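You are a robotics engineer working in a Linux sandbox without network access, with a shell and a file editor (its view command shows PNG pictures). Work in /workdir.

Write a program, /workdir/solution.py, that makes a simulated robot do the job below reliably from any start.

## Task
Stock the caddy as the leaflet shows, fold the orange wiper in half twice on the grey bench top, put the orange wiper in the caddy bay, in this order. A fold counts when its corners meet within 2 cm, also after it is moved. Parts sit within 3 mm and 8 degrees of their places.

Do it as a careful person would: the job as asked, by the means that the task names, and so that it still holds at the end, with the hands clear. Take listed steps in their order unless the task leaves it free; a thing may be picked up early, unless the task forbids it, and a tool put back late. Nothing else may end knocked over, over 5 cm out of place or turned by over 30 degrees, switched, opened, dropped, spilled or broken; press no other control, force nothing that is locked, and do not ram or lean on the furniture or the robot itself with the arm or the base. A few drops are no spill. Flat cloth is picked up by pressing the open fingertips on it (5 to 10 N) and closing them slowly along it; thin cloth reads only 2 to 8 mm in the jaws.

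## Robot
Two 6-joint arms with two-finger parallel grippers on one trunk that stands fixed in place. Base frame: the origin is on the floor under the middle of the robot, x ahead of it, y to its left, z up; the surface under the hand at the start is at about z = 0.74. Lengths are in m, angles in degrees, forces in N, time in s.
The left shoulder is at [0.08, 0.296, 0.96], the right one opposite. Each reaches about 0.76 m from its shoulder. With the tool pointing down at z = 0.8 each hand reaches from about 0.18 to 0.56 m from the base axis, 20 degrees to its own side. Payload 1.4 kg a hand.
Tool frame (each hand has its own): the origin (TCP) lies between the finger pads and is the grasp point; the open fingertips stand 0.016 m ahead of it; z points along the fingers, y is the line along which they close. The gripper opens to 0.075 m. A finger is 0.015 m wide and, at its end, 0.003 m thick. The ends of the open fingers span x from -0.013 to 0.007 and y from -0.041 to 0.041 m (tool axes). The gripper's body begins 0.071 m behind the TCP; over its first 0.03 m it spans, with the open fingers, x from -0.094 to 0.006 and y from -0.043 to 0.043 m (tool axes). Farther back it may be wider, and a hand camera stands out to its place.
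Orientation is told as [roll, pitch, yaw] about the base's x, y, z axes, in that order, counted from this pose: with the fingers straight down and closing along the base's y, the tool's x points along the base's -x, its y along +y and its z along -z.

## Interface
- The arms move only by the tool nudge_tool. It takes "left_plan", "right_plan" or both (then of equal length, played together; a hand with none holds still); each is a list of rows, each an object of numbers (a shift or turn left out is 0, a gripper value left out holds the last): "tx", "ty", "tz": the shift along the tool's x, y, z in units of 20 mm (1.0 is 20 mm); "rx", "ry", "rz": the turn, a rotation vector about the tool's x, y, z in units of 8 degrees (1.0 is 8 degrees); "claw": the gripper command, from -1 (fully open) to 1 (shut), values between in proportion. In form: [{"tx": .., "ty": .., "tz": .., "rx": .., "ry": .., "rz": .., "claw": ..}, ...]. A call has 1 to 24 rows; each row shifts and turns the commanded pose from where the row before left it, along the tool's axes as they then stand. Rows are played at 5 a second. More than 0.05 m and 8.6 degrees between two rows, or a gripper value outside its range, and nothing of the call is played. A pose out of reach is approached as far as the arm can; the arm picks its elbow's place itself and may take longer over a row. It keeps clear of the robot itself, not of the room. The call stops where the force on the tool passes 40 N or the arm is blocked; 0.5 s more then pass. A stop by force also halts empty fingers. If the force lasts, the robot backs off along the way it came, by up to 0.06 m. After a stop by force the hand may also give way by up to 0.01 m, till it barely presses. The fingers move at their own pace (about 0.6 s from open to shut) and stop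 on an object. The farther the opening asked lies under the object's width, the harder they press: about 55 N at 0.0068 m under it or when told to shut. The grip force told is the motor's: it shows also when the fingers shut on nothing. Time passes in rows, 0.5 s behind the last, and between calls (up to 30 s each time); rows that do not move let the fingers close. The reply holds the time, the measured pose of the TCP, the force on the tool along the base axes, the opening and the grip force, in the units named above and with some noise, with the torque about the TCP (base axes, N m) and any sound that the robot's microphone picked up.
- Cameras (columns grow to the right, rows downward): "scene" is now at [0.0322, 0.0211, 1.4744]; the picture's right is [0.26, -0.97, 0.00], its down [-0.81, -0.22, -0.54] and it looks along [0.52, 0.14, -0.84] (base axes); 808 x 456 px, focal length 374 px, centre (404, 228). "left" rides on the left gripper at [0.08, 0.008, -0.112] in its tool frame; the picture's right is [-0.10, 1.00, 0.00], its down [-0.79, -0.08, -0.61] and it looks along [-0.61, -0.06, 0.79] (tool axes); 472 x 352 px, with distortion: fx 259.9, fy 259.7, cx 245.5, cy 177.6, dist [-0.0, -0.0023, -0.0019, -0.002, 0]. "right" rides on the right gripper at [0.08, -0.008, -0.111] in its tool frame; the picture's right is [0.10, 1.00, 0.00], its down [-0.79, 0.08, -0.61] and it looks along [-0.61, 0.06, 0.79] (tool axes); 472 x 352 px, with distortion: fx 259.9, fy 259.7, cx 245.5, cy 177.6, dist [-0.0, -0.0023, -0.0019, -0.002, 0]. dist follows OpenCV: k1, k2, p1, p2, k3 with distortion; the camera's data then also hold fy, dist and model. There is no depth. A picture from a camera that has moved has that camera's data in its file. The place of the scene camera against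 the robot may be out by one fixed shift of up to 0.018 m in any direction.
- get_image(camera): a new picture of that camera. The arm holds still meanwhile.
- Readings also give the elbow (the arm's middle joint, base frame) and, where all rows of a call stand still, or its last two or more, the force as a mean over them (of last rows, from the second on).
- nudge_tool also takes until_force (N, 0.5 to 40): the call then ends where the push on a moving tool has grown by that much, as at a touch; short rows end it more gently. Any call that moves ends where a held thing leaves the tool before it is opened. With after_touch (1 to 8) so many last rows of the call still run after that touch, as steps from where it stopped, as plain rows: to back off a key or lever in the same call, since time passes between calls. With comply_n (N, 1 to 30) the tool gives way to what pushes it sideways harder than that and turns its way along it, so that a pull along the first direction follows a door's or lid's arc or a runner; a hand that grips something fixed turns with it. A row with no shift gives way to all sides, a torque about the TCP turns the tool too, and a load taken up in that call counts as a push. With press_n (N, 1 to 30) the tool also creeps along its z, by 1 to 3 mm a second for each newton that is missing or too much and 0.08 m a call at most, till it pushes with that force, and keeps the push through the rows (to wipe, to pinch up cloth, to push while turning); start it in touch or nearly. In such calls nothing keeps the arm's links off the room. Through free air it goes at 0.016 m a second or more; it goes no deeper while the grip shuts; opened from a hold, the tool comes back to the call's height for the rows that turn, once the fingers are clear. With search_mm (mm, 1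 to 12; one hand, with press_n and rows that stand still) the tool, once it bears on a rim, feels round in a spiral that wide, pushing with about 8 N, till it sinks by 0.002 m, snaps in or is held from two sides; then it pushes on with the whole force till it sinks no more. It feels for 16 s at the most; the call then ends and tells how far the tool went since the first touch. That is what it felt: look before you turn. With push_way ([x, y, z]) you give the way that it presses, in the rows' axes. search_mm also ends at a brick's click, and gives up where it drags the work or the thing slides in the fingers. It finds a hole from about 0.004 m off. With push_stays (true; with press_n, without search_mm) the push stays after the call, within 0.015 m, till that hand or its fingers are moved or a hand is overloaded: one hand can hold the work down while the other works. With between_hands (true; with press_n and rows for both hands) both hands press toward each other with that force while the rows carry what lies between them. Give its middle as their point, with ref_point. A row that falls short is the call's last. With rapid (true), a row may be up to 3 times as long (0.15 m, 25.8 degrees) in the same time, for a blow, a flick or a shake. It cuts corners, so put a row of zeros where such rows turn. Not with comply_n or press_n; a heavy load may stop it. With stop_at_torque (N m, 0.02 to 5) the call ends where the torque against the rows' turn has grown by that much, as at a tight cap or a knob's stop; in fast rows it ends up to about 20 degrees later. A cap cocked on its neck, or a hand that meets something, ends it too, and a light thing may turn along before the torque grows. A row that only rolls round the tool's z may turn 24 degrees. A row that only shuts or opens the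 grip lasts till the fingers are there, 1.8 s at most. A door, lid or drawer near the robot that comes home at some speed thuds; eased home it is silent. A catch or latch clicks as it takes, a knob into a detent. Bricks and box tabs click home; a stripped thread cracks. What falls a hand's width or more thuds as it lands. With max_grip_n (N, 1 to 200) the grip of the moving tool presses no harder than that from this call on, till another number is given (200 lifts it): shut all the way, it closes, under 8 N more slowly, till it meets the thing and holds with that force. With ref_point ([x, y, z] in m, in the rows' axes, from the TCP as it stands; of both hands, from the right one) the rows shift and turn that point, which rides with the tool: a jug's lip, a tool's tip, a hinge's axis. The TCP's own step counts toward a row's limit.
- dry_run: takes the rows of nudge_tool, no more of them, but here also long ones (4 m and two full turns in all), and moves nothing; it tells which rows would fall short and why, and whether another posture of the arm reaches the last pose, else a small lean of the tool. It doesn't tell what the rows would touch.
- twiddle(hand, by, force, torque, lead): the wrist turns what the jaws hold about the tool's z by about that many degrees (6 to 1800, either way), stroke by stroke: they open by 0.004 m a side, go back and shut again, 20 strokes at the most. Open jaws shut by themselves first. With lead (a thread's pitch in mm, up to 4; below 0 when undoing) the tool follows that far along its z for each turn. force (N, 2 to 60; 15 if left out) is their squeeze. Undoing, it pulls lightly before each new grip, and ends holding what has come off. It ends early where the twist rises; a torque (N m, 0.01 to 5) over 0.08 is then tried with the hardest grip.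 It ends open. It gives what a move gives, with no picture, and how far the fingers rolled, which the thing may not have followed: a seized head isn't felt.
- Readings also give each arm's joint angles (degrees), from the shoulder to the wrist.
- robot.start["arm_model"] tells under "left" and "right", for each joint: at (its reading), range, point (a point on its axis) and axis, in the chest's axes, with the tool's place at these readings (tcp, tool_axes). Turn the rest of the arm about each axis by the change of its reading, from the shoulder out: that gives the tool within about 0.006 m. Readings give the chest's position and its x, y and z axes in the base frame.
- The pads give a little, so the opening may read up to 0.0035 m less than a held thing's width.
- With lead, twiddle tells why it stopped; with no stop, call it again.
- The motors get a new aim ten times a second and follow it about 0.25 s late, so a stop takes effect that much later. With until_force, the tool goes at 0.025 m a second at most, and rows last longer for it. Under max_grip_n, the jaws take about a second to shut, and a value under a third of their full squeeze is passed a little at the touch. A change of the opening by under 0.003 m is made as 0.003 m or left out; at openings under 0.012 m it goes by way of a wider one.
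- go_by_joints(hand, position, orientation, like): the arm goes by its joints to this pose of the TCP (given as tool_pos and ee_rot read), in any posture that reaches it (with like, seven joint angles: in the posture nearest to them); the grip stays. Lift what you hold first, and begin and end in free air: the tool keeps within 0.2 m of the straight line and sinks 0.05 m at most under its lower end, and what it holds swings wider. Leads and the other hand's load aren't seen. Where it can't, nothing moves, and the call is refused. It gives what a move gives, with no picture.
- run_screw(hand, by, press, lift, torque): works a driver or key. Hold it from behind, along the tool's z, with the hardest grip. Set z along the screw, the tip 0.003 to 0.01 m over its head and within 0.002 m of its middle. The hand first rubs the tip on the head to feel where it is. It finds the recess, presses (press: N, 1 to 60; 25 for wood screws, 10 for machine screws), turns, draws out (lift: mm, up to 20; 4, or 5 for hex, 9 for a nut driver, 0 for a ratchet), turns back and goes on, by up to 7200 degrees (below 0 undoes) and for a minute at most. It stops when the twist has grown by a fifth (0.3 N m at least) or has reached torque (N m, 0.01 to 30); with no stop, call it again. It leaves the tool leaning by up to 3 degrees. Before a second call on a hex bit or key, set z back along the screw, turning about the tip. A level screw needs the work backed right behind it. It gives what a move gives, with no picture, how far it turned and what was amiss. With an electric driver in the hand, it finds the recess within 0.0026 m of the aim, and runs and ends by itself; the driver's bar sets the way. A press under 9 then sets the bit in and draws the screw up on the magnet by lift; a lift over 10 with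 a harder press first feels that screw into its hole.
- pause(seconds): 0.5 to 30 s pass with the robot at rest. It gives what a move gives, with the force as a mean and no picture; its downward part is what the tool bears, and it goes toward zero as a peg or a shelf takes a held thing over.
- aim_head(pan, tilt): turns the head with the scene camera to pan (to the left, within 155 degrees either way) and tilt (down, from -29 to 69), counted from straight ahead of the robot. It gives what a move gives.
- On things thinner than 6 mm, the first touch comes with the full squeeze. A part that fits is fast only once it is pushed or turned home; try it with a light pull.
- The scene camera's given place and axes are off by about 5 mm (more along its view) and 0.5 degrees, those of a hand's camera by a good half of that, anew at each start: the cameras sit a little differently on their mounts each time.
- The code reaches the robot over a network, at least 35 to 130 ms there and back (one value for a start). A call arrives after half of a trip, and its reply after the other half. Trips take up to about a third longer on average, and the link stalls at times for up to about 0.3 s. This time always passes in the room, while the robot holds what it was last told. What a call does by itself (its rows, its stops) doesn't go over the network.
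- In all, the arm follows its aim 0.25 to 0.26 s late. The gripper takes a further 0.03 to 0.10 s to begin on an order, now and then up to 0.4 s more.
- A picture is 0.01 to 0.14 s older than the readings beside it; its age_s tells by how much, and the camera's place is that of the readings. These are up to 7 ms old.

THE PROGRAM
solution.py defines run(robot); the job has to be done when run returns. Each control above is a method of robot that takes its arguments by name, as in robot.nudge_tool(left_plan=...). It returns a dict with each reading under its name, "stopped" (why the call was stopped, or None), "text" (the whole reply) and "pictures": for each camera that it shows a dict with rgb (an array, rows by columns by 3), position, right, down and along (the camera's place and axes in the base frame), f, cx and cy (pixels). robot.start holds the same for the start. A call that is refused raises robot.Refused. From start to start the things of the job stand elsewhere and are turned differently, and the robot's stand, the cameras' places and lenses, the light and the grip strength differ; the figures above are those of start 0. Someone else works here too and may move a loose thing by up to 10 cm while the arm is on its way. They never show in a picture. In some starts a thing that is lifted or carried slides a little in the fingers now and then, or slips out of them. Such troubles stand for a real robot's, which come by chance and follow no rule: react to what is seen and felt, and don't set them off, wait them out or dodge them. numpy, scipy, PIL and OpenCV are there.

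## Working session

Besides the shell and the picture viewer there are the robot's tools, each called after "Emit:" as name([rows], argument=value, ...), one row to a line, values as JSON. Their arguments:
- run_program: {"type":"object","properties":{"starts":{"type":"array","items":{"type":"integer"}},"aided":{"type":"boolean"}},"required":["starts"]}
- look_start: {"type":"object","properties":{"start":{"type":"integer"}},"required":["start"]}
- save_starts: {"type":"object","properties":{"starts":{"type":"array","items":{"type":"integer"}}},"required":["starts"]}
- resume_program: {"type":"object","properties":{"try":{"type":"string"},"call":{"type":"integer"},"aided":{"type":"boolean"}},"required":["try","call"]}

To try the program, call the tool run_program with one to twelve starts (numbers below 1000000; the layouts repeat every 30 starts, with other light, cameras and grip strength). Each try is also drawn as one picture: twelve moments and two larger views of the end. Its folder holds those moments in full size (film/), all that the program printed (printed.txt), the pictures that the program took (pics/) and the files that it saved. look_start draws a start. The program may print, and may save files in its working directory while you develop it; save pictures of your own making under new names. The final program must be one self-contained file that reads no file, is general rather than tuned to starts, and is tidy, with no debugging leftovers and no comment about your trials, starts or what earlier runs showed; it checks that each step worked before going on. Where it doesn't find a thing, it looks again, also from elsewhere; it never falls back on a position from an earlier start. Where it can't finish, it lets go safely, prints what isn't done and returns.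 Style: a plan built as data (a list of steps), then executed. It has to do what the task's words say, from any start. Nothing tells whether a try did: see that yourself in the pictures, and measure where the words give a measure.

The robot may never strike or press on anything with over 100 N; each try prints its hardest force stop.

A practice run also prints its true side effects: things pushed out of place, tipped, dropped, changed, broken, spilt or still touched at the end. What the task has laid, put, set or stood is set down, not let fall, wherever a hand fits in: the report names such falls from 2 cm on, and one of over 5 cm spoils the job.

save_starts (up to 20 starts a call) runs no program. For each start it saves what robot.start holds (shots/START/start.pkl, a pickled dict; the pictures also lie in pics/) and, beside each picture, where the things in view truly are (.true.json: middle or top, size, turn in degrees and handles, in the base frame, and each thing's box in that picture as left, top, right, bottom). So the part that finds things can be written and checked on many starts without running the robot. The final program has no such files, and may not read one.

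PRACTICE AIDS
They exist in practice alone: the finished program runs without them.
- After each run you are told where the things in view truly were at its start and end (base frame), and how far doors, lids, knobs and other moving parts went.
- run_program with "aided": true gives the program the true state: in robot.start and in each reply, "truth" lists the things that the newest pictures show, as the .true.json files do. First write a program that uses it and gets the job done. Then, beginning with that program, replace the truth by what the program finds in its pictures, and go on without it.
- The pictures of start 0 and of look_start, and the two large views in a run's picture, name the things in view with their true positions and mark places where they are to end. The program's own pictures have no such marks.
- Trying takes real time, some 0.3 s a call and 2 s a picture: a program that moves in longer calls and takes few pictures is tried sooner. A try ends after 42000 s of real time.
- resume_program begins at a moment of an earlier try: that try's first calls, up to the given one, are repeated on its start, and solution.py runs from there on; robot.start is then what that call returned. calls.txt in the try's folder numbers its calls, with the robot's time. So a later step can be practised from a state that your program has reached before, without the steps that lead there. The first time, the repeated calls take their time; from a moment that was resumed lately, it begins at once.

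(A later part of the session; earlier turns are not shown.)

Emit:
run_program(starts=[7,25,3,12,1,14,17,18,20,26,29,10], aided=true)

```text
start 7: the program ran to its end; ended at 1121 s after 656 calls; force stops 0; side effects: none; picture: runs/215_start7/film.png
truly, at the start (base frame, m): oil bottle middle [0.527, 0.409, 0.784], turned -39.0 degrees; spirit bottle middle [0.327, 0.471, 0.778], turned 145.0 degrees; grease pot middle [0.615, 0.465, 0.764], turned 28.0 degrees; polish bottle middle [0.488, 0.348, 0.774], turned -71.0 degrees; swab tube middle [0.668, 0.354, 0.78], turned -70.0 degrees; brass brush middle [0.418, 0.415, 0.781], turned -82.0 degrees; go gauge middle [0.352, 0.348, 0.773], turned -96.0 degrees; loupe middle [0.531, 0.511, 0.761], turned 18.0 degrees; no-go gauge middle [0.378, 0.454, 0.773], turned -55.0 degrees; bristle brush middle [0.398, 0.359, 0.781], turned -86.0 degrees; orange wiper middle [0.448, -0.138, 0.76], its own corners [[0.449, -0.149, 0.741], [0.394, -0.229, 0.745], [0.455, -0.099, 0.774], [0.455, -0.026, 0.741]], 23% lying open; grey bench top top [0.598, -0.01, 0.74], turned -90.0 degrees; caddy bay top [0.398, 0.205, 0.744], turned -90.0 degrees; care caddy middle [0.448, 0.205, 0.752], turned -90.0 degrees
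truly, at the end (base frame, m): oil bottle middle [0.569, 0.279, 0.788], turned -57.0 degrees; spirit bottle middle [0.569, 0.241, 0.781], turned 151.0 degrees; grease pot middle [0.569, 0.204, 0.768], turned 58.0 degrees; polish bottle middle [0.571, 0.168, 0.778], turned -155.0 degrees; swab tube middle [0.569, 0.131, 0.784], turned -75.0 degrees; brass brush middle [0.521, 0.279, 0.785], turned -99.0 degrees; go gauge middle [0.522, 0.242, 0.776], turned 161.0 degrees; loupe middle [0.521, 0.204, 0.765], turned -13.0 degrees; no-go gauge middle [0.521, 0.168, 0.777], turned -126.0 degrees; bristle brush middle [0.522, 0.131, 0.785], turned -100.0 degrees; orange wiper middle [0.371, -0.156, 0.743], its own corners [[0.302, -0.304, 0.741], [0.306, -0.299, 0.761], [0.307, -0.017, 0.764], [0.311, -0.011, 0.745]], 51% lying open; grey bench top top [0.598, -0.01, 0.74], turned -90.0 degrees; caddy bay top [0.398, 0.205, 0.744], turned -90.0 degrees
Trouble: the fingers did not catch both plies cleanly
Trouble: the fingers did not catch both plies cleanly

start 25: the program ran to its end; ended at 1064 s after 634 calls; force stops 0; side effects: none; picture: runs/215_start25/film.png
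truly, at the start (base frame, m): oil bottle middle [0.507, 0.265, 0.784], turned -85.0 degrees; spirit bottle middle [0.41, 0.229, 0.778], turned -69.0 degrees; grease pot middle [0.462, 0.385, 0.764], turned 4.0 degrees; polish bottle middle [0.58, 0.252, 0.774], turned -128.0 degrees; swab tube middle [0.555, 0.142, 0.78], turned 46.0 degrees; brass brush middle [0.453, 0.217, 0.781], turned -90.0 degrees; go gauge middle [0.301, 0.254, 0.773], turned -85.0 degrees; loupe middle [0.197, 0.29, 0.761], turned 62.0 degrees; no-go gauge middle [0.254, 0.328, 0.773], turned -67.0 degrees; bristle brush middle [0.225, 0.215, 0.781], turned -93.0 degrees; orange wiper middle [0.373, -0.197, 0.763], its own corners [[0.375, -0.222, 0.741], [0.304, -0.263, 0.741], [0.411, -0.177, 0.748], [0.425, -0.092, 0.741]], 23% lying open; grey bench top top [0.498, -0.16, 0.74], turned -90.0 degrees; caddy bay top [0.298, 0.055, 0.744], turned -90.0 degrees; care caddy middle [0.348, 0.055, 0.752], turned -90.0 degrees; leaflet middle [0.707, -0.02, 0.873], turned -88.0 degrees
truly, at the end (base frame, m): oil bottle middle [0.471, 0.129, 0.788], turned -103.0 degrees; spirit bottle middle [0.471, 0.093, 0.781], turned -136.0 degrees; grease pot middle [0.471, 0.056, 0.768], turned -158.0 degrees; polish bottle middle [0.47, 0.019, 0.778], turned 160.0 degrees; swab tube middle [0.469, -0.018, 0.784], turned -3.0 degrees; brass brush middle [0.422, 0.129, 0.785], turned -89.0 degrees; go gauge middle [0.421, 0.093, 0.776], turned -145.0 degrees; loupe middle [0.421, 0.054, 0.765], turned -47.0 degrees; no-go gauge middle [0.422, 0.018, 0.777], turned 130.0 degrees; bristle brush middle [0.422, -0.019, 0.785], turned -176.0 degrees; orange wiper middle [0.482, -0.246, 0.745], its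 own corners [[0.63, -0.373, 0.744], [0.355, -0.382, 0.741], [0.35, -0.109, 0.752], [0.557, -0.14, 0.763]], 80% lying open; grey bench top top [0.498, -0.16, 0.74], turned -90.0 degrees; caddy bay top [0.298, 0.055, 0.744], turned -90.0 degrees

start 3: the program ran to its end; ended at 1222 s after 706 calls; force stops 0; side effects: none; picture: runs/215_start3/film.png
truly, at the start (base frame, m): oil bottle middle [0.387, 0.395, 0.784], turned -43.0 degrees; spirit bottle middle [0.698, 0.391, 0.778], turned 142.0 degrees; grease pot middle [0.318, 0.297, 0.764], turned -92.0 degrees; polish bottle middle [0.565, 0.319, 0.774], turned 123.0 degrees; swab tube middle [0.467, 0.314, 0.78], turned 97.0 degrees; brass brush middle [0.62, 0.351, 0.781], turned -60.0 degrees; go gauge middle [0.36, 0.285, 0.773], turned -116.0 degrees; loupe middle [0.678, 0.327, 0.761], turned 93.0 degrees; no-go gauge middle [0.41, 0.291, 0.773], turned -69.0 degrees; bristle brush middle [0.571, 0.239, 0.781], turned -63.0 degrees; orange wiper middle [0.599, -0.229, 0.763], its own corners [[0.594, -0.241, 0.742], [0.592, -0.314, 0.741], [0.639, -0.219, 0.741], [0.57, -0.114, 0.741]], 22% lying open; grey bench top top [0.648, -0.11, 0.74], turned -90.0 degrees; caddy bay top [0.448, 0.105, 0.744], turned -90.0 degrees; care caddy middle [0.498, 0.105, 0.752], turned -90.0 degrees
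truly, at the end (base frame, m): oil bottle middle [0.621, 0.178, 0.788], turned -82.0 degrees; spirit bottle middle [0.619, 0.141, 0.781], turned 172.0 degrees; grease pot middle [0.619, 0.104, 0.768], turned -122.0 degrees; polish bottle middle [0.621, 0.068, 0.778], turned 62.0 degrees; swab tube middle [0.619, 0.032, 0.784], turned 98.0 degrees; brass brush middle [0.572, 0.178, 0.785], turned -78.0 degrees; go gauge middle [0.571, 0.141, 0.776], turned -64.0 degrees; loupe middle [0.571, 0.105, 0.765], turned 68.0 degrees; no-go gauge middle [0.57, 0.069, 0.777], turned -92.0 degrees; bristle brush middle [0.572, 0.031, 0.785], turned -68.0 degrees; orange wiper middle [0.438, -0.349, 0.752], its own corners [[0.357, -0.451, 0.753], [0.466, -0.362, 0.759], [0.427, -0.226, 0.743], [0.465, -0.25, 0.749]], 31% lying open; grey bench top top [0.648, -0.11, 0.74], turned -90.0 degrees; caddy bay top [0.448, 0.105, 0.744], turned -90.0 degrees
Trouble: a move was cut short (stopped in row 5 (left hand): the held thing left the tool; the commanded pose is now the measured one)
Trouble: the fingers did not catch the wiper
Trouble: the wiper does not fall open

start 12: the program ran to its end; ended at 1017 s after 581 calls; force stops 0; side effects: none; picture: runs/215_start12/film.png
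truly, at the start (base frame, m): oil bottle middle [0.588, 0.338, 0.784], turned -155.0 degrees; spirit bottle middle [0.676, 0.204, 0.778], turned -140.0 degrees; grease pot middle [0.281, 0.238, 0.764], turned -11.0 degrees; polish bottle middle [0.355, 0.437, 0.774], turned -89.0 degrees; swab tube middle [0.588, 0.258, 0.78], turned 148.0 degrees; brass brush middle [0.375, 0.323, 0.781], turned -76.0 degrees; go gauge middle [0.351, 0.254, 0.773], turned -119.0 degrees; loupe middle [0.469, 0.303, 0.761], turned -50.0 degrees; no-go gauge middle [0.329, 0.33, 0.773], turned -56.0 degrees; bristle brush middle [0.522, 0.296, 0.781], turned -102.0 degrees; orange wiper middle [0.437, -0.177, 0.758], its own corners [[0.422, -0.177, 0.741], [0.377, -0.265, 0.742], [0.463, -0.158, 0.761], [0.42, -0.083, 0.741]], 25% lying open; grey bench top top [0.598, -0.11, 0.74], turned -90.0 degrees; caddy bay top [0.398, 0.105, 0.744], turned -90.0 degrees; care caddy middle [0.448, 0.105, 0.752], turned -90.0 degrees
truly, at the end (base frame, m): oil bottle middle [0.57, 0.179, 0.788], turned -173.0 degrees; spirit bottle middle [0.57, 0.143, 0.781], turned 142.0 degrees; grease pot middle [0.569, 0.105, 0.768], turned -35.0 degrees; polish bottle middle [0.57, 0.068, 0.778], turned 115.0 degrees; swab tube middle [0.57, 0.032, 0.784], turned 155.0 degrees; brass brush middle [0.522, 0.179, 0.785], turned -82.0 degrees; go gauge middle [0.521, 0.143, 0.776], turned 175.0 degrees; loupe middle [0.52, 0.105, 0.765], turned -56.0 degrees; no-go gauge middle [0.52, 0.068, 0.777], turned -90.0 degrees; bristle brush middle [0.52, 0.032, 0.785], turned -109.0 degrees; orange wiper middle [0.486, -0.155, 0.746], its own corners [[0.315, -0.278, 0.748], [0.42, -0.055, 0.75], [0.603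, -0.021, 0.762], [0.586, -0.273, 0.741]], 71% lying open; grey bench top top [0.598, -0.11, 0.74], turned -90.0 degrees; caddy bay top [0.398, 0.105, 0.744], turned -90.0 degrees

start 1: the program ran to its end; ended at 1059 s after 534 calls; force stops 0; side effects: none; picture: runs/215_start1/film.png
truly, at the start (base frame, m): oil bottle middle [0.482, 0.333, 0.784], turned 59.0 degrees; grease pot middle [0.513, 0.272, 0.764], turned -103.0 degrees; polish bottle middle [0.621, 0.205, 0.774], turned 28.0 degrees; swab tube middle [0.294, 0.373, 0.78], turned 173.0 degrees; brass brush middle [0.423, 0.301, 0.781], turned -76.0 degrees; go gauge middle [0.285, 0.298, 0.773], turned -120.0 degrees; loupe middle [0.555, 0.34, 0.761], turned -21.0 degrees; no-go gauge middle [0.323, 0.33, 0.773], turned -71.0 degrees; bristle brush middle [0.371, 0.283, 0.781], turned -89.0 degrees; orange wiper middle [0.482, -0.222, 0.766], its own corners [[0.471, -0.211, 0.741], [0.436, -0.305, 0.741], [0.522, -0.212, 0.741], [0.487, -0.108, 0.741]], 19% lying open; grey bench top top [0.548, -0.11, 0.74], turned -90.0 degrees; caddy bay top [0.348, 0.105, 0.744], turned -90.0 degrees; care caddy middle [0.398, 0.105, 0.752], turned -90.0 degrees
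truly, at the end (base frame, m): oil bottle middle [0.482, 0.333, 0.784], turned 59.0 degrees; spirit bottle middle [0.641, 0.359, 0.778], turned -139.0 degrees; grease pot middle [0.513, 0.272, 0.764], turned -103.0 degrees; polish bottle middle [0.621, 0.205, 0.774], turned 28.0 degrees; swab tube middle [0.294, 0.373, 0.78], turned 173.0 degrees; brass brush middle [0.423, 0.301, 0.781], turned -76.0 degrees; loupe middle [0.555, 0.34, 0.761], turned -21.0 degrees; orange wiper middle [0.359, -0.191, 0.744], its own corners [[0.298, -0.053, 0.749], [0.286, -0.055, 0.741], [0.28, -0.335, 0.741], [0.327, -0.332, 0.741]], 53% lying open; caddy bay top [0.348, 0.105, 0.744], turned -90.0 degrees; care caddy middle [0.398, 0.105, 0.752], turned -90.0 degrees

start 14: the program ran to its end; ended at 1180 s after 664 calls; force stops 0; side effects: none; picture: runs/215_start14/film.png
truly, at the start (base frame, m): oil bottle middle [0.596, 0.351, 0.784], turned 41.0 degrees; spirit bottle middle [0.562, 0.227, 0.778], turned 58.0 degrees; grease pot middle [0.626, 0.226, 0.764], turned 78.0 degrees; polish bottle middle [0.735, 0.292, 0.774], turned 166.0 degrees; swab tube middle [0.338, 0.29, 0.78], turned 15.0 degrees; brass brush middle [0.511, 0.198, 0.781], turned -58.0 degrees; go gauge middle [0.406, 0.292, 0.773], turned -118.0 degrees; loupe middle [0.691, 0.167, 0.761], turned 61.0 degrees; no-go gauge middle [0.3, 0.25, 0.773], turned -109.0 degrees; bristle brush middle [0.464, 0.234, 0.781], turned -106.0 degrees; orange wiper middle [0.441, -0.232, 0.763], its own corners [[0.444, -0.227, 0.741], [0.359, -0.276, 0.741], [0.481, -0.232, 0.756], [0.514, -0.147, 0.741]], 20% lying open; grey bench top top [0.598, -0.16, 0.74], turned -90.0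 degrees; caddy bay top [0.398, 0.055, 0.744], turned -90.0 degrees; care caddy middle [0.448, 0.055, 0.752], turned -90.0 degrees
truly, at the end (base frame, m): oil bottle middle [0.596, 0.351, 0.784], turned 41.0 degrees; spirit bottle middle [0.562, 0.227, 0.778], turned 58.0 degrees; grease pot middle [0.626, 0.226, 0.764], turned 78.0 degrees; polish bottle middle [0.735, 0.292, 0.774], turned 166.0 degrees; brass brush middle [0.511, 0.198, 0.781], turned -58.0 degrees; loupe middle [0.691, 0.167, 0.761], turned 61.0 degrees; orange wiper middle [0.402, 0.036, 0.749], its own corners [[0.332, -0.03, 0.754], [0.337, -0.032, 0.745], [0.335, -0.037, 0.751], [0.337, -0.041, 0.754]], 26% lying open; grey bench top top [0.598, -0.16, 0.74], turned -90.0 degrees; caddy bay top [0.398, 0.055, 0.744], turned -90.0 degrees; care caddy middle [0.448, 0.055, 0.752], turned -90.0 degrees
Trouble: the fingers did not catch both plies cleanly
Trouble: the fingers did not catch both plies cleanly
Trouble: the hands cannot take the wiper where it lies
Trouble: the hands cannot take the wiper where it lies

start 17: the program ran to its end; ended at 1024 s after 543 calls; force stops 0; side effects: none; picture: runs/215_start17/film.png
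truly, at the start (base frame, m): oil bottle middle [0.443, 0.256, 0.784], turned -2.0 degrees; spirit bottle middle [0.705, 0.16, 0.778], turned -117.0 degrees; polish bottle middle [0.67, 0.212, 0.774], turned 130.0 degrees; swab tube middle [0.373, 0.335, 0.78], turned 65.0 degrees; brass brush middle [0.573, 0.236, 0.781], turned -60.0 degrees; go gauge middle [0.364, 0.195, 0.773], turned -91.0 degrees; loupe middle [0.515, 0.268, 0.761], turned -54.0 degrees; no-go gauge middle [0.399, 0.263, 0.773], turned -81.0 degrees; bristle brush middle [0.52, 0.214, 0.781], turned -95.0 degrees; orange wiper middle [0.513, -0.249, 0.763], its own corners [[0.511, -0.256, 0.741], [0.451, -0.338, 0.741], [0.556, -0.25, 0.741], [0.53, -0.132, 0.747]], 21% lying open; grey bench top top [0.648, -0.16, 0.74], turned -90.0 degrees; caddy bay top [0.448, 0.055, 0.744], turned -90.0 degrees; care caddy middle [0.498, 0.055, 0.752], turned -90.0 degrees
truly, at the end (base frame, m): oil bottle middle [0.443, 0.256, 0.784], turned -2.0 degrees; spirit bottle middle [0.705, 0.16, 0.778], turned -117.0 degrees; grease pot middle [0.63, 0.315, 0.764], turned 109.0 degrees; polish bottle middle [0.67, 0.212, 0.774], turned 130.0 degrees; swab tube middle [0.373, 0.335, 0.78], turned 65.0 degrees; brass brush middle [0.573, 0.236, 0.781], turned -60.0 degrees; go gauge middle [0.364, 0.195, 0.773], turned -91.0 degrees; loupe middle [0.515, 0.268, 0.761], turned -54.0 degrees; no-go gauge middle [0.399, 0.263, 0.773], turned -81.0 degrees; bristle brush middle [0.52, 0.214, 0.781], turned -95.0 degrees; orange wiper middle [0.622, -0.254, 0.752], its own corners [[0.606, -0.109, 0.741], [0.501, -0.198, 0.756], [0.581, -0.379, 0.741], [0.634, -0.337, 0.761]], 46% lying open; grey bench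 top top [0.648, -0.16, 0.74], turned -90.0 degrees; caddy bay top [0.448, 0.055, 0.744], turned -90.0 degrees
Trouble: the fingers did not catch both plies cleanly
Trouble: the fingers did not catch both plies cleanly
Trouble: the hands cannot take the wiper where it lies
Trouble: the fingers did not catch the wiper

start 18: the program ran to its end; ended at 1004 s after 503 calls; force stops 0; side effects: none; picture: runs/215_start18/film.png
truly, at the start (base frame, m): oil bottle middle [0.607, 0.326, 0.784], turned -90.0 degrees; spirit bottle middle [0.67, 0.306, 0.778], turned 18.0 degrees; grease pot middle [0.462, 0.385, 0.764], turned 83.0 degrees; polish bottle middle [0.522, 0.233, 0.774], turned -92.0 degrees; swab tube middle [0.603, 0.424, 0.78], turned 33.0 degrees; brass brush middle [0.595, 0.276, 0.781], turned -119.0 degrees; go gauge middle [0.407, 0.253, 0.773], turned -97.0 degrees; loupe middle [0.548, 0.401, 0.761], turned -92.0 degrees; no-go gauge middle [0.383, 0.331, 0.773], turned -106.0 degrees; bristle brush middle [0.535, 0.321, 0.781], turned -109.0 degrees; orange wiper middle [0.491, -0.18, 0.763], its own corners [[0.496, -0.176, 0.741], [0.475, -0.269, 0.741], [0.477, -0.152, 0.789], [0.455, -0.087, 0.741]], 20% lying open; grey bench top top [0.648, -0.11, 0.74], turned -90.0 degrees; caddy bay top [0.448, 0.105, 0.744], turned -90.0 degrees; care caddy middle [0.498, 0.105, 0.752], turned -90.0 degrees
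truly, at the end (base frame, m): oil bottle middle [0.607, 0.326, 0.784], turned -90.0 degrees; spirit bottle middle [0.67, 0.306, 0.778], turned 18.0 degrees; grease pot middle [0.462, 0.385, 0.764], turned 83.0 degrees; polish bottle middle [0.522, 0.233, 0.774], turned -92.0 degrees; swab tube middle [0.603, 0.424, 0.78], turned 33.0 degrees; brass brush middle [0.595, 0.276, 0.781], turned -119.0 degrees; go gauge middle [0.407, 0.253, 0.773], turned -97.0 degrees; loupe middle [0.548, 0.401, 0.761], turned -92.0 degrees; no-go gauge middle [0.383, 0.331, 0.773], turned -106.0 degrees; bristle brush middle [0.535, 0.321, 0.781], turned -109.0 degrees; orange wiper middle [0.491, -0.18, 0.763], its own corners [[0.496, -0.176, 0.741], [0.475, -0.269, 0.741], [0.477, -0.152, 0.789], [0.455, -0.087, 0.741]], 20% lying open; grey bench top top [0.648, -0.11, 0.74], turned -90.0 degrees; caddy bay top [0.448, 0.105, 0.744], turned -90.0 degrees
Trouble: the fingers did not catch the wiper
Trouble: the wiper is not on the bench
Trouble: the wiper is not on the bench
Trouble: the fingers did not catch the wiper
Trouble: the fingers did not catch the wiper
Trouble: the wiper is not on the bench
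Trouble: the fingers did not catch the wiper
Trouble: the fingers did not catch the wiper
Trouble: the wiper is not on the bench
Trouble: the fingers did not catch the wiper
Trouble: the wiper is not on the bench
Trouble: the wiper is not on the bench
Trouble: the wiper is not on the bench
Trouble: the wiper is not on the bench
Trouble: the fingers did not catch the wiper
Trouble: the fingers did not catch the wiper
Trouble: the fingers did not catch the wiper
Trouble: the wiper is not on the bench
Trouble: the fingers did not catch the wiper
Trouble: the fingers did not catch the wiper
Trouble: the fingers did not catch the wiper
Trouble: the wiper is not on the bench
Trouble: the wiper is not on the bench
Trouble: the wiper is not on the bench
Trouble: the fingers did not catch the wiper
Trouble: the wiper is not on the bench
Trouble: the fingers did not catch the wiper
Trouble: the wiper is not on the bench
Trouble: the wiper is not on the bench
Trouble: the fingers did not catch the wiper

start 20: the program ran to its end; ended at 1089 s after 626 calls; force stops 0; side effects: none; picture: runs/215_start20/film.png
truly, at the start (base frame, m): oil bottle middle [0.651, 0.23, 0.784], turned -140.0 degrees; spirit bottle middle [0.436, 0.48, 0.778], turned 4.0 degrees; grease pot middle [0.523, 0.349, 0.764], turned -144.0 degrees; polish bottle middle [0.53, 0.295, 0.774], turned -28.0 degrees; swab tube middle [0.451, 0.406, 0.78], turned 69.0 degrees; brass brush middle [0.599, 0.359, 0.781], turned -83.0 degrees; go gauge middle [0.403, 0.393, 0.773], turned -77.0 degrees; loupe middle [0.379, 0.439, 0.761], turned -148.0 degrees; no-go gauge middle [0.383, 0.35, 0.773], turned -55.0 degrees; bristle brush middle [0.412, 0.303, 0.781], turned -119.0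 degrees; orange wiper middle [0.482, -0.106, 0.764], its own corners [[0.491, -0.122, 0.741], [0.45, -0.193, 0.745], [0.517, -0.076, 0.741], [0.477, 0.015, 0.741]], 22% lying open; grey bench top top [0.598, -0.06, 0.74], turned -90.0 degrees; caddy bay top [0.398, 0.155, 0.744], turned -90.0 degrees; care caddy middle [0.448, 0.155, 0.752], turned -90.0 degrees
truly, at the end (base frame, m): oil bottle middle [0.651, 0.23, 0.784], turned -140.0 degrees; spirit bottle middle [0.436, 0.48, 0.778], turned 4.0 degrees; grease pot middle [0.523, 0.349, 0.764], turned -144.0 degrees; polish bottle middle [0.53, 0.295, 0.774], turned -28.0 degrees; swab tube middle [0.451, 0.406, 0.78], turned 69.0 degrees; brass brush middle [0.599, 0.359, 0.781], turned -83.0 degrees; go gauge middle [0.403, 0.393, 0.773], turned -77.0 degrees; loupe middle [0.379, 0.439, 0.761], turned -148.0 degrees; no-go gauge middle [0.383, 0.35, 0.773], turned -55.0 degrees; bristle brush middle [0.412, 0.303, 0.781], turned -119.0 degrees; orange wiper middle [0.448, -0.17, 0.744], its own corners [[0.296, -0.033, 0.749], [0.589, -0.023, 0.746], [0.596, -0.307, 0.748], [0.362, -0.283, 0.741]], 89% lying open; grey bench top top [0.598, -0.06, 0.74], turned -90.0 degrees; caddy bay top [0.398, 0.155, 0.744], turned -90.0 degrees

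start 26: the program ran to its end; ended at 1118 s after 623 calls; force stops 0; side effects: none; picture: runs/215_start26/film.png
truly, at the start (base frame, m): oil bottle middle [0.48, 0.257, 0.784], turned 119.0 degrees; spirit bottle middle [0.368, 0.434, 0.778], turned 107.0 degrees; grease pot middle [0.608, 0.391, 0.764], turned 1.0 degrees; polish bottle middle [0.231, 0.301, 0.774], turned 7.0 degrees; swab tube middle [0.418, 0.316, 0.78], turned -35.0 degrees; brass brush middle [0.465, 0.327, 0.781], turned -86.0 degrees; go gauge middle [0.245, 0.236, 0.773], turned -112.0 degrees; loupe middle [0.287, 0.336, 0.761], turned -118.0 degrees; no-go gauge middle [0.387, 0.257, 0.773], turned -82.0 degrees; bristle brush middle [0.332, 0.294, 0.781], turned -99.0 degrees; orange wiper middle [0.504, -0.201, 0.762], its own corners [[0.5, -0.184, 0.741], [0.433, -0.261, 0.741], [0.527, -0.2, 0.741], [0.549, -0.098, 0.742]], 23% lying open; grey bench top top [0.548, -0.11, 0.74], turned -90.0 degrees; caddy bay top [0.348, 0.105, 0.744], turned -90.0 degrees; care caddy middle [0.398, 0.105, 0.752], turned -90.0 degrees
truly, at the end (base frame, m): oil bottle middle [0.48, 0.257, 0.784], turned 119.0 degrees; spirit bottle middle [0.368, 0.434, 0.778], turned 107.0 degrees; grease pot middle [0.608, 0.391, 0.764], turned 1.0 degrees; polish bottle middle [0.231, 0.301, 0.774], turned 7.0 degrees; swab tube middle [0.418, 0.316, 0.78], turned -35.0 degrees; brass brush middle [0.465, 0.327, 0.781], turned -86.0 degrees; go gauge middle [0.245, 0.236, 0.773], turned -112.0 degrees; loupe middle [0.287, 0.336, 0.761], turned -118.0 degrees; no-go gauge middle [0.387, 0.257, 0.773], turned -82.0 degrees; bristle brush middle [0.332, 0.294, 0.781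], turned -99.0 degrees; orange wiper middle [0.345, 0.097, 0.749], its own corners [[0.273, 0.049, 0.746], [0.289, 0.034, 0.747], [0.279, 0.009, 0.748], [0.273, 0.046, 0.747]], 28% lying open; grey bench top top [0.548, -0.11, 0.74], turned -90.0 degrees; caddy bay top [0.348, 0.105, 0.744], turned -90.0 degrees
Trouble: the fingers did not catch both plies cleanly
Trouble: the hands cannot take the wiper where it lies
Trouble: the hands cannot take the wiper where it lies
Trouble: the hands cannot take the wiper where it lies

start 29: the program ran to its end; ended at 1023 s after 582 calls; force stops 0; side effects: none; picture: runs/215_start29/film.png
truly, at the start (base frame, m): oil bottle middle [0.705, 0.405, 0.784], turned 90.0 degrees; spirit bottle middle [0.584, 0.396, 0.778], turned -78.0 degrees; grease pot middle [0.333, 0.284, 0.764], turned 94.0 degrees; polish bottle middle [0.393, 0.48, 0.774], turned 54.0 degrees; swab tube middle [0.511, 0.415, 0.78], turned 27.0 degrees; brass brush middle [0.531, 0.329, 0.781], turned -81.0 degrees; go gauge middle [0.458, 0.354, 0.773], turned -117.0 degrees; loupe middle [0.596, 0.329, 0.761], turned -106.0 degrees; no-go gauge middle [0.365, 0.368, 0.773], turned -90.0 degrees; bristle brush middle [0.395, 0.303, 0.781], turned -106.0 degrees; orange wiper middle [0.526, -0.098, 0.759], its own corners [[0.504, -0.113, 0.744], [0.473, -0.186, 0.741], [0.555, -0.052, 0.743], [0.489, 0.02, 0.742]], 30% lying open; grey bench top top [0.648, -0.06, 0.74], turned -90.0 degrees; caddy bay top [0.448, 0.155, 0.744], turned -90.0 degrees; care caddy middle [0.498, 0.155, 0.752], turned -90.0 degrees
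truly, at the end (base frame, m): oil bottle middle [0.705, 0.405, 0.784], turned 90.0 degrees; spirit bottle middle [0.584, 0.396, 0.778], turned -78.0 degrees; grease pot middle [0.333, 0.284, 0.764], turned 94.0 degrees; polish bottle middle [0.393, 0.48, 0.774], turned 54.0 degrees; swab tube middle [0.511, 0.415, 0.78], turned 27.0 degrees; brass brush middle [0.531, 0.329, 0.781], turned -81.0 degrees; go gauge middle [0.458, 0.354, 0.773], turned -117.0 degrees; loupe middle [0.596, 0.329, 0.761], turned -106.0 degrees; no-go gauge middle [0.365, 0.368, 0.773], turned -90.0 degrees; bristle brush middle [0.395, 0.303, 0.781], turned -106.0 degrees; orange wiper middle [0.471, -0.316, 0.752], its own corners [[0.426, -0.175, 0.741], [0.443, -0.286, 0.744], [0.455, -0.487, 0.749], [0.439, -0.287, 0.752]], 31% lying open; grey bench top top [0.648, -0.06, 0.74], turned -90.0 degrees; caddy bay top [0.448, 0.155, 0.744], turned -90.0 degrees
Trouble: the fingers did not catch both plies cleanly
Trouble: the fingers did not catch both plies cleanly
Trouble: the fingers did not catch both plies cleanly
Trouble: the fingers did not catch the wiper

start 10: the program ran to its end; ended at 1184 s after 660 calls; force stops 0; side effects: none; picture: runs/215_start10/film.png
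truly, at the start (base frame, m): oil bottle middle [0.657, 0.218, 0.784], turned -141.0 degrees; spirit bottle middle [0.432, 0.379, 0.778], turned 60.0 degrees; grease pot middle [0.621, 0.282, 0.764], turned 175.0 degrees; polish bottle middle [0.462, 0.266, 0.774], turned -141.0 degrees; brass brush middle [0.516, 0.292, 0.781], turned -58.0 degrees; go gauge middle [0.35, 0.187, 0.773], turned -100.0 degrees; loupe middle [0.541, 0.198, 0.761], turned 136.0 degrees; no-go gauge middle [0.447, 0.313, 0.773], turned -69.0 degrees; bristle brush middle [0.448, 0.192, 0.781], turned -62.0 degrees; orange wiper middle [0.545, -0.233, 0.762], its own corners [[0.55, -0.249, 0.741], [0.5, -0.331, 0.749], [0.569, -0.22, 0.741], [0.552, -0.126, 0.741]], 21% lying open; grey bench top top [0.648, -0.16, 0.74], turned -90.0 degrees; caddy bay top [0.448, 0.055, 0.744], turned -90.0 degrees; care caddy middle [0.498, 0.055, 0.752], turned -90.0 degrees
truly, at the end (base frame, m): oil bottle middle [0.657, 0.218, 0.784], turned -141.0 degrees; spirit bottle middle [0.432, 0.379, 0.778], turned 60.0 degrees; grease pot middle [0.621, 0.282, 0.764], turned 175.0 degrees; polish bottle middle [0.462, 0.266, 0.774], turned -141.0 degrees; swab tube middle [0.716, 0.376, 0.78], turned 49.0 degrees; brass brush middle [0.516, 0.292, 0.781], turned -58.0 degrees; go gauge middle [0.35, 0.187, 0.773], turned -100.0 degrees; loupe middle [0.541, 0.198, 0.761], turned 136.0 degrees; no-go gauge middle [0.447, 0.313, 0.773], turned -69.0 degrees; bristle brush middle [0.448, 0.192, 0.781], turned -62.0 degrees; orange wiper middle [0.401, -0.296, 0.748], its own corners [[0.363, -0.389, 0.741], [0.322, -0.377, 0.741], [0.321, -0.374, 0.757], [0.335, -0.191, 0.75]], 34% lying open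; grey bench top top [0.648, -0.16, 0.74], turned -90.0 degrees; caddy bay top [0.448, 0.055, 0.744], turned -90.0 degrees
```

```bash
cd /workdir/dev; cp -r src src_bak215; python3 go.py 215 | cut -c1-420; head -12 ../runs/215_start18/log.txt | cut -c1-200; python3 full.py 2 0.9 215_start18:0,2
```

```text
215:1 u88! F1+ I1- r56 u81 t79 t78 d80 d65 t52 u84! F1+ I1-
215:10 u38 u85 t74 d84! F1+ I1+ F2+ I2- u72 t58 u41 u84! F1+ I1+ F2-
215:12 u38 u90! F1+ I1+ F2+ I2+ Sw- f32 u68
215:14 u84 d86 d76 t78 d87! F1+ I1+ F2- F2- F2+ I2- u88! F1+ I1+ F2+ I2+ Sw+ By- By- By+
215:17 u92! F1+ I1+ F2- F2- r52 uX uX u68 t74 t84 t61 d84! F1+ I1- r47
215:18 uX uX uX uX fX uX uX uX uX fX uX uX uX uX fX uX uX uX uX fX uX uX uX uX fX uX uX uX uX fX
215:20 u36 u81 d86! F1+ I1+ F2+ I2+ Sw+ By+ f34 u76 d74 d63 t51 u87
215:25 u91 t76 d93! F1+ I1+ F2+ I2+ Sw- f20 u76
215:26 u42 u90! F1+ I1+ F2- u81 t67 d86! F1+ I1+ F2- F2+ I2+ Sw+ By- By- By-
215:29 u93! F1+ I1+ F2- F2- F2- r47 u69 t62 t76 d84 d77 u74 d85! F1+ I1+ F2- uX
215:3 u43 u88! F1+ I1+ F2+ I2+ Sw+ By+ fX f38 uX
215:7 u78 t75 d91! F1+ I1+ F2- u90! F1+ I1+ F2- F2-
unfold 59 t 114 ok 10 ok&.87 8 .87 9 trouble 28
fold1 18 t 38 ok 18 ok&.87 0 .87 0 trouble 0
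iron1 18 t 52 ok 15 ok&.87 0 .87 0 trouble 0
reopen 4 t 40 ok 0 ok&.87 0 .87 0 trouble 0
turnover 15 t 35 ok 0 ok&.87 0 .87 0 trouble 0
drawback 16 t 41 ok 8 ok&.87 3 .87 3 trouble 0
fold2 22 t 33 ok 8 ok&.87 0 .87 0 trouble 0
iron2 8 t 70 ok 6 ok&.87 0 .87 0 trouble 0
stow 6 t 28 ok 4 ok&.87 0 .87 0 trouble 0
fetch 11 t 26 ok 0 ok&.87 0 .87 0 trouble 7
bay 8 t 41 ok 3 ok&.87 0 .87 0 trouble 0
[4s c3 t4.3] # spread 0.0716 view 0
[4s c3 t4.3] wiper # spread [[0.496, -0.176, 0.741], [0.475, -0.269, 0.741], [0.477, -0.152, 0.789], [0.455, -0.087, 0.741]] 0.2 0.799 sides [0.098 0.095 0.126 0.084]
[4s c3 t4.3] # spread fold1 err [0.0953 0.0837] all 0.1831
[4s c3 t4.3] misfit [0.031  1.1374 0.1188 1.0299] 0.2734 -0.0197 0.8983
[6s c4 t4.3] chosen 0.4 [(-111, 10, array([ 0.3031, -0.7555]))]
[6s c4 t4.3] track right 9 2013.4
[12s c7 t12.2] track right 9 0.6
[16s c9 t17.6] chosen 3.7 [(-76, 15, array([ 0.3207, -0.7467]))]
[16s c9 t17.6] track right 9 0.6
[21s c11 t23.3] closer right [ 0.2953 -0.7687] [-0. 26.] True
[21s c11 t23.3] chosen 3.5 [(-76, 10, array([ 0.3205, -0.7207]))]
[24s c14 t27.7] touch {'right': (array([-1.6,  1.2, -3.5]), array([ 0.1, -1.5,  9.8]))}
```

View /workdir/view/v.png

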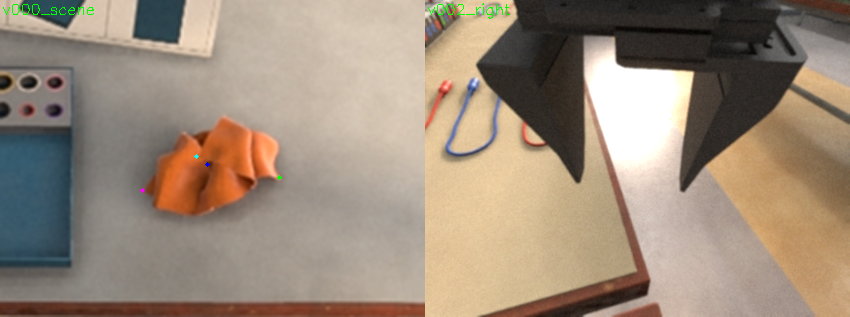

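```bash
cd /workdir/dev; cat > fa4.py <<'E'
import glob,numpy as np,cv2
from lib import *
import lib_old
v=load_view(glob.glob('../runs/215_start18/v000_*.pkl')[0])
red, green, blue = np.moveaxis(v.smooth + 5, -1, 0)
orange = (red > 2.0 * blue) & (red > 1.45 * green) & (green > 1.27 * blue); core = ndimage.binary_opening(orange, np.ones((4, 4)))
im=np.clip(v.rgb,0,255).astype(np.uint8)[...,::-1]; c=(wiper_cover(v)*255).astype(np.uint8); m=np.dstack([c,c,c]); m[core]=(0,0,255)
cv2.imwrite('../view/v.png',np.hstack([im,m]))
lab,n=ndimage.label(core)
for k in range(1,n+1):
  if (lab==k).sum()>100: print((lab==k).sum(),np.argwhere(lab==k).mean(0).round(),np.median(red[lab==k]/blue[lab==k]),np.median(red[lab==k]/green[lab==k]),np.percentile(green[lab==k]/blue[lab==k],[1,5,50,95]),np.median(red[lab==k]))
E
python3 fa4.py; ls ../shots | wc -l; ls ../shots | tr '\n' ' '; cat src/20_view.py; sed -n 1,152p src/25_things.py | grep -n "def \|largest" 
```

```text
498 [136. 649.] 2.8624868 1.9540273 [1.287  1.3259 1.4734 1.9372] 70.05481
2468 [231. 475.] 4.104589 1.9845245 [1.331  1.4155 2.0583 2.5156] 164.39597
941 [268. 719.] 2.5958943 1.841786 [1.28   1.3029 1.4325 1.8893] 76.55287
2583 [309. 513.] 2.3995416 1.7388839 [1.2806 1.2991 1.3811 1.4962] 106.654724
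114 [311. 794.] 2.1831584 1.6525882 [1.276  1.2856 1.3234 1.3596] 128.06801
30
0 1 10 11 12 13 14 15 16 17 18 19 2 20 21 22 23 24 25 26 27 28 29 3 4 5 6 7 8 9 # ---------------------------------------------------------------- pictures


class View:
    """A picture without lens distortion, and the pose of its camera."""

    def __init__(self, picture):
        self.focal = np.array([picture["f"], picture.get("fy", picture["f"])])
        self.centre = np.array([picture["cx"], picture["cy"]])
        self.rgb = picture["rgb"].astype(np.float32)
        if "dist" in picture:
            matrix = np.r_[np.c_[np.diag(self.focal), self.centre], [UP]]
            maps = cv2.initUndistortRectifyMap(matrix, np.asarray(picture["dist"], float), None, matrix,
                                               self.rgb.shape[1::-1], cv2.CV_32FC1)
            self.rgb = cv2.remap(self.rgb, *maps, cv2.INTER_LINEAR, borderMode=cv2.BORDER_REPLICATE)
        axes = np.stack([picture["right"], picture["down"], picture["along"]], 1)
        self.given = self.pose = pose_of(picture["position"], Rotation.from_matrix(axes).as_matrix())
        self.read = self.slack = self.tool = self.opening = None
        self.arms_in_view = []

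    @property
    def eye(self):
        return self.pose[:3, 3]

    @cached_property
    def smooth(self):
        return blurred(self.rgb, 0.7)

    def project(self, points, pose=None):
        pose = self.pose if pose is None else pose
        local = (np.asarray(points) - pose[:3, 3]) @ pose[:3, :3]
        return local[..., :2] / np.maximum(local[..., 2:], 1e-3) * self.focal + self.centre

    def rays(self, pixels):
        flat = (np.asarray(pixels, float) - self.centre) / self.focal
        return unit(np.concatenate([flat, np.ones_like(flat[..., :1])], -1) @ self.pose[:3, :3].T)

    def on_plane(self, pixels, z):
        rays = self.rays(pixels)
        return self.eye + rays * (z - self.eye[2]) / np.minimum(rays[..., 2:], -1e-3)

    def inside(self, pixels, border=2):
        return ((pixels >= border) & (pixels < np.array(self.rgb.shape[1::-1]) - 1 - border)).all(-1)

    def sample(self, pixels, image=None):
        image = self.rgb if image is None else image
        places = pixels.reshape(-1, pixels.shape[-2], 2).astype(np.float32)
        values = cv2.remap(image, places, None, cv2.INTER_LINEAR, borderMode=cv2.BORDER_REPLICATE)
        return values.reshape(pixels.shape[:-1] + image.shape[2:])


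class Chart:
    """A level grid of cells; rows run along the base's x, columns along its y."""

    def __init__(self, low, high, cell):
        self.low, self.cell = np.array(low[:2], float), cell
        self.shape = tuple(np.ceil((np.array(high[:2]) - self.low) / cell).astype(int) + 1)

    def points(self, z):
        places = self.place(np.moveaxis(np.indices(self.shape), 0, -1))
        return np.concatenate([places, np.full(self.shape + (1,), z)], -1)

    def place(self, cells):
        return self.low + np.asarray(cells) * self.cell

    def cells(self, points):
        return (np.asarray(points)[..., :2] - self.low) / self.cell

    def read(self, values, points, outside=0.0):
        cells = np.moveaxis(self.cells(points), -1, 0)
        return ndimage.map_coordinates(values.astype(float), cells, order=1, cval=outside)


def blurred(image, sigma):
    return cv2.GaussianBlur(image.astype(np.float32), (0, 0), sigma)


def tint(rgb):
    """Colour without brightness."""
    logs = np.log(np.asarray(rgb, np.float32) + 20)
    return logs - logs.mean(-1, keepdims=True)


def largest_patch(mask, within=True):
    """The patch of a mask that has most cells within another."""
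    labels = ndimage.label(mask)[0]
    counts = np.bincount(labels[mask & within], minlength=1)
    return mask & (labels == counts.argmax())


def peaks(scores, places):
    """Where each row of scores is highest, between the evenly spaced places; how high; if inside."""
    best = np.clip(scores.argmax(1), 1, len(places) - 2)
    before, top, after = (scores[np.arange(len(best)), best + k] for k in (-1, 0, 1))
    share = np.clip((before - after) / np.minimum(2 * (before - 2 * top + after), -1e-6), -1, 1)
    return places[best] + share * (places[1] - places[0]), top, (top >= before) & (top >= after)


def image_normals(view, points, tangents, pose=None):
    """Pixels of points on a curve and the curve's unit normals in the picture."""
    pixels = view.project(points, pose)
    along = view.project(points + 1e-4 * tangents, pose) - pixels
    return pixels, unit(np.stack([along[..., 1], -along[..., 0]], -1))


33:    def socket(self):
38:    def heights(self):
42:    def radii(self):
46:    def paint(self):
50:    def radius(self):
54:    def length(self):
58:    def shoulder(self):
61:    def seat(self, caddy):
64:    def radius_at(self, heights):
68:def body(paint, radius, height):
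72:def brush(handle, bristles):
77:def gauge(paint):
111:    def middle(self):
115:    def tilt(self):
118:    def moved(self, motion):
121:    def turned_round(self):
125:    def frame(self, across=(0.5, 0.5, 0.7)):
132:    def apart(self, other):
136:    def distance(self, points):
148:def caddy_pose(x, y, heading):
```

View /workdir/view/v.png

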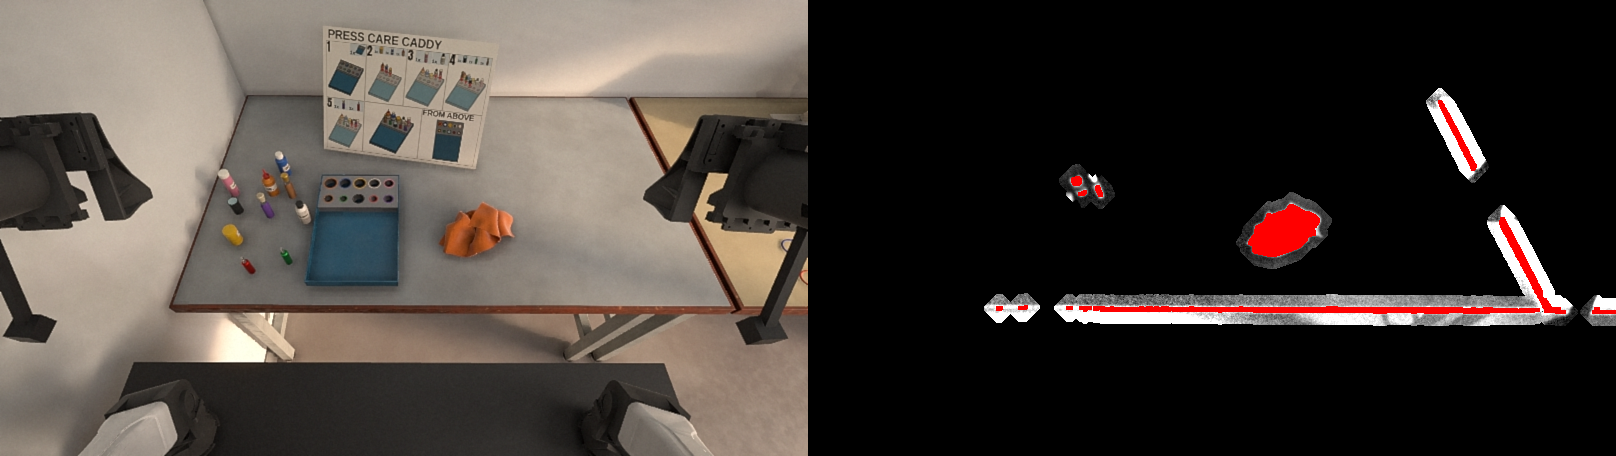

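```bash
cd /workdir/dev; ls -d ../runs/*_start* | wc -l; for r in $(ls ../runs | cut -d_ -f1 | sort -u | tail -40); do n=$(ls ../runs/${r}_*/v*.pkl 2>/dev/null| wc -l); [ $n -gt 200 ] && echo -n "$r:$n "; done; echo; df -h /workdir | tail -1; cat > wc2.py <<'E'
import glob,numpy as np,random,pickle
from lib import *
from multiprocessing import Pool
random.seed(1); items=[]; seen=set()
for R in sorted(glob.glob('../runs/*_start*'),reverse=True):
    s=R.split('start')[1]
    if s in seen or not glob.glob(R+'/s*_cal.pkl') or len(glob.glob(R+'/v*_right.pkl'))<8: continue
    seen.add(s); cad=pickle.load(open(glob.glob(R+'/s*_cal.pkl')[0],'rb'))['caddy']
    for cam in('scene','left','right'):
        fs=sorted(glob.glob(f'{R}/v*_{cam}.pkl'))[-40:]; items.append((s,cam,cad,random.sample(fs,min(len(fs),3 if cam=='scene' else 10))))
def f(it):
    s,cam,cad,fs=it; C=[];Wd=[];B=[]
    for x in fs:
        v=load_view(x); im=blurred(v.rgb,1.5)+5; r,g,b=np.moveaxis(im,-1,0); P=v.on_plane(np.moveaxis(np.indices(r.shape)[::-1],0,-1),BENCH_Z); d=P[...,0]-(cad[0,3]-0.19)
        o=ndimage.binary_erosion((r>1.7*b)&(r>1.35*g),iterations=1); on=(P[...,1]<cad[1,3]-0.12)&(P[...,1]>-0.6)
        cl=ndimage.binary_erosion(largest_patch(o&on&(d>0.01)),iterations=3); C.append(im[cl][::3])
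        Wd.append(im[o&(d<0.005)&(d>-0.03)&~ndimage.binary_dilation(cl,iterations=40)]); B.append(im[on&(d>0.02)&(d<0.4)&(r<1.3*b)&(g>70)][::5])
    return s,cam,*[np.concatenate(a) for a in(C,Wd,B)]
D=Pool(2).map(f,items); pickle.dump(D,open('wc2.pkl','wb'))
E
time python3 wc2.py; cat > wc3.py <<'E'
import pickle,numpy as np
p=lambda a,q:'/'.join(f'{x:.2f}'.lstrip('0') for x in np.percentile(a,q)) if len(a)>30 else '-'
T=lambda a:a[:,1]/a[:,2]-1; H=lambda a:(a[:,1]-a[:,2])/(a[:,0]-a[:,2])
for s,cam,C,W,B in pickle.load(open('wc2.pkl','rb')): print(s,cam[0],'C',p(T(C),[3,50]),p(H(C),[3,50]),'W',p(T(W),[50,90]),p(H(W),[50,90]),'B',p(T(B),[50]))
E
python3 wc3.py
```

```text
427
195:1344 196:1354 197:2666 211:2105 215:2026 
/dev/vda        252G   24G   58G  30% /multiprocessing.pool.RemoteTraceback: 
"""
Traceback (most recent call last):
  File "/workdir/dev/wc2.py", line 18, in f
    return s,cam,*[np.concatenate(a) for a in(C,Wd,B)]
                   ~~~~~~~~~~~~~~^^^
ValueError: need at least one array to concatenate
"""

The above exception was the direct cause of the following exception:

Traceback (most recent call last):
  File "/workdir/dev/wc2.py", line 19, in <module>
    D=Pool(2).map(f,items); pickle.dump(D,open('wc2.pkl','wb'))
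ValueError: need at least one array to concatenate

real	0m6.176s
user	0m10.714s
sys	0m0.815s
Traceback (most recent call last):
  File "/workdir/dev/wc3.py", line 4, in <module>
    for s,cam,C,W,B in pickle.load(open('wc2.pkl','rb')): print(s,cam[0],'C',p(T(C),[3,50]),p(H(C),[3,50]),'W',p(T(W),[50,90]),p(H(W),[50,90]),'B',p(T(B),[50]))
                                   ~~~~^^^^^^^^^^^^^^^^
FileNotFoundError: [Errno 2] No such file or directory: 'wc2.pkl'
```

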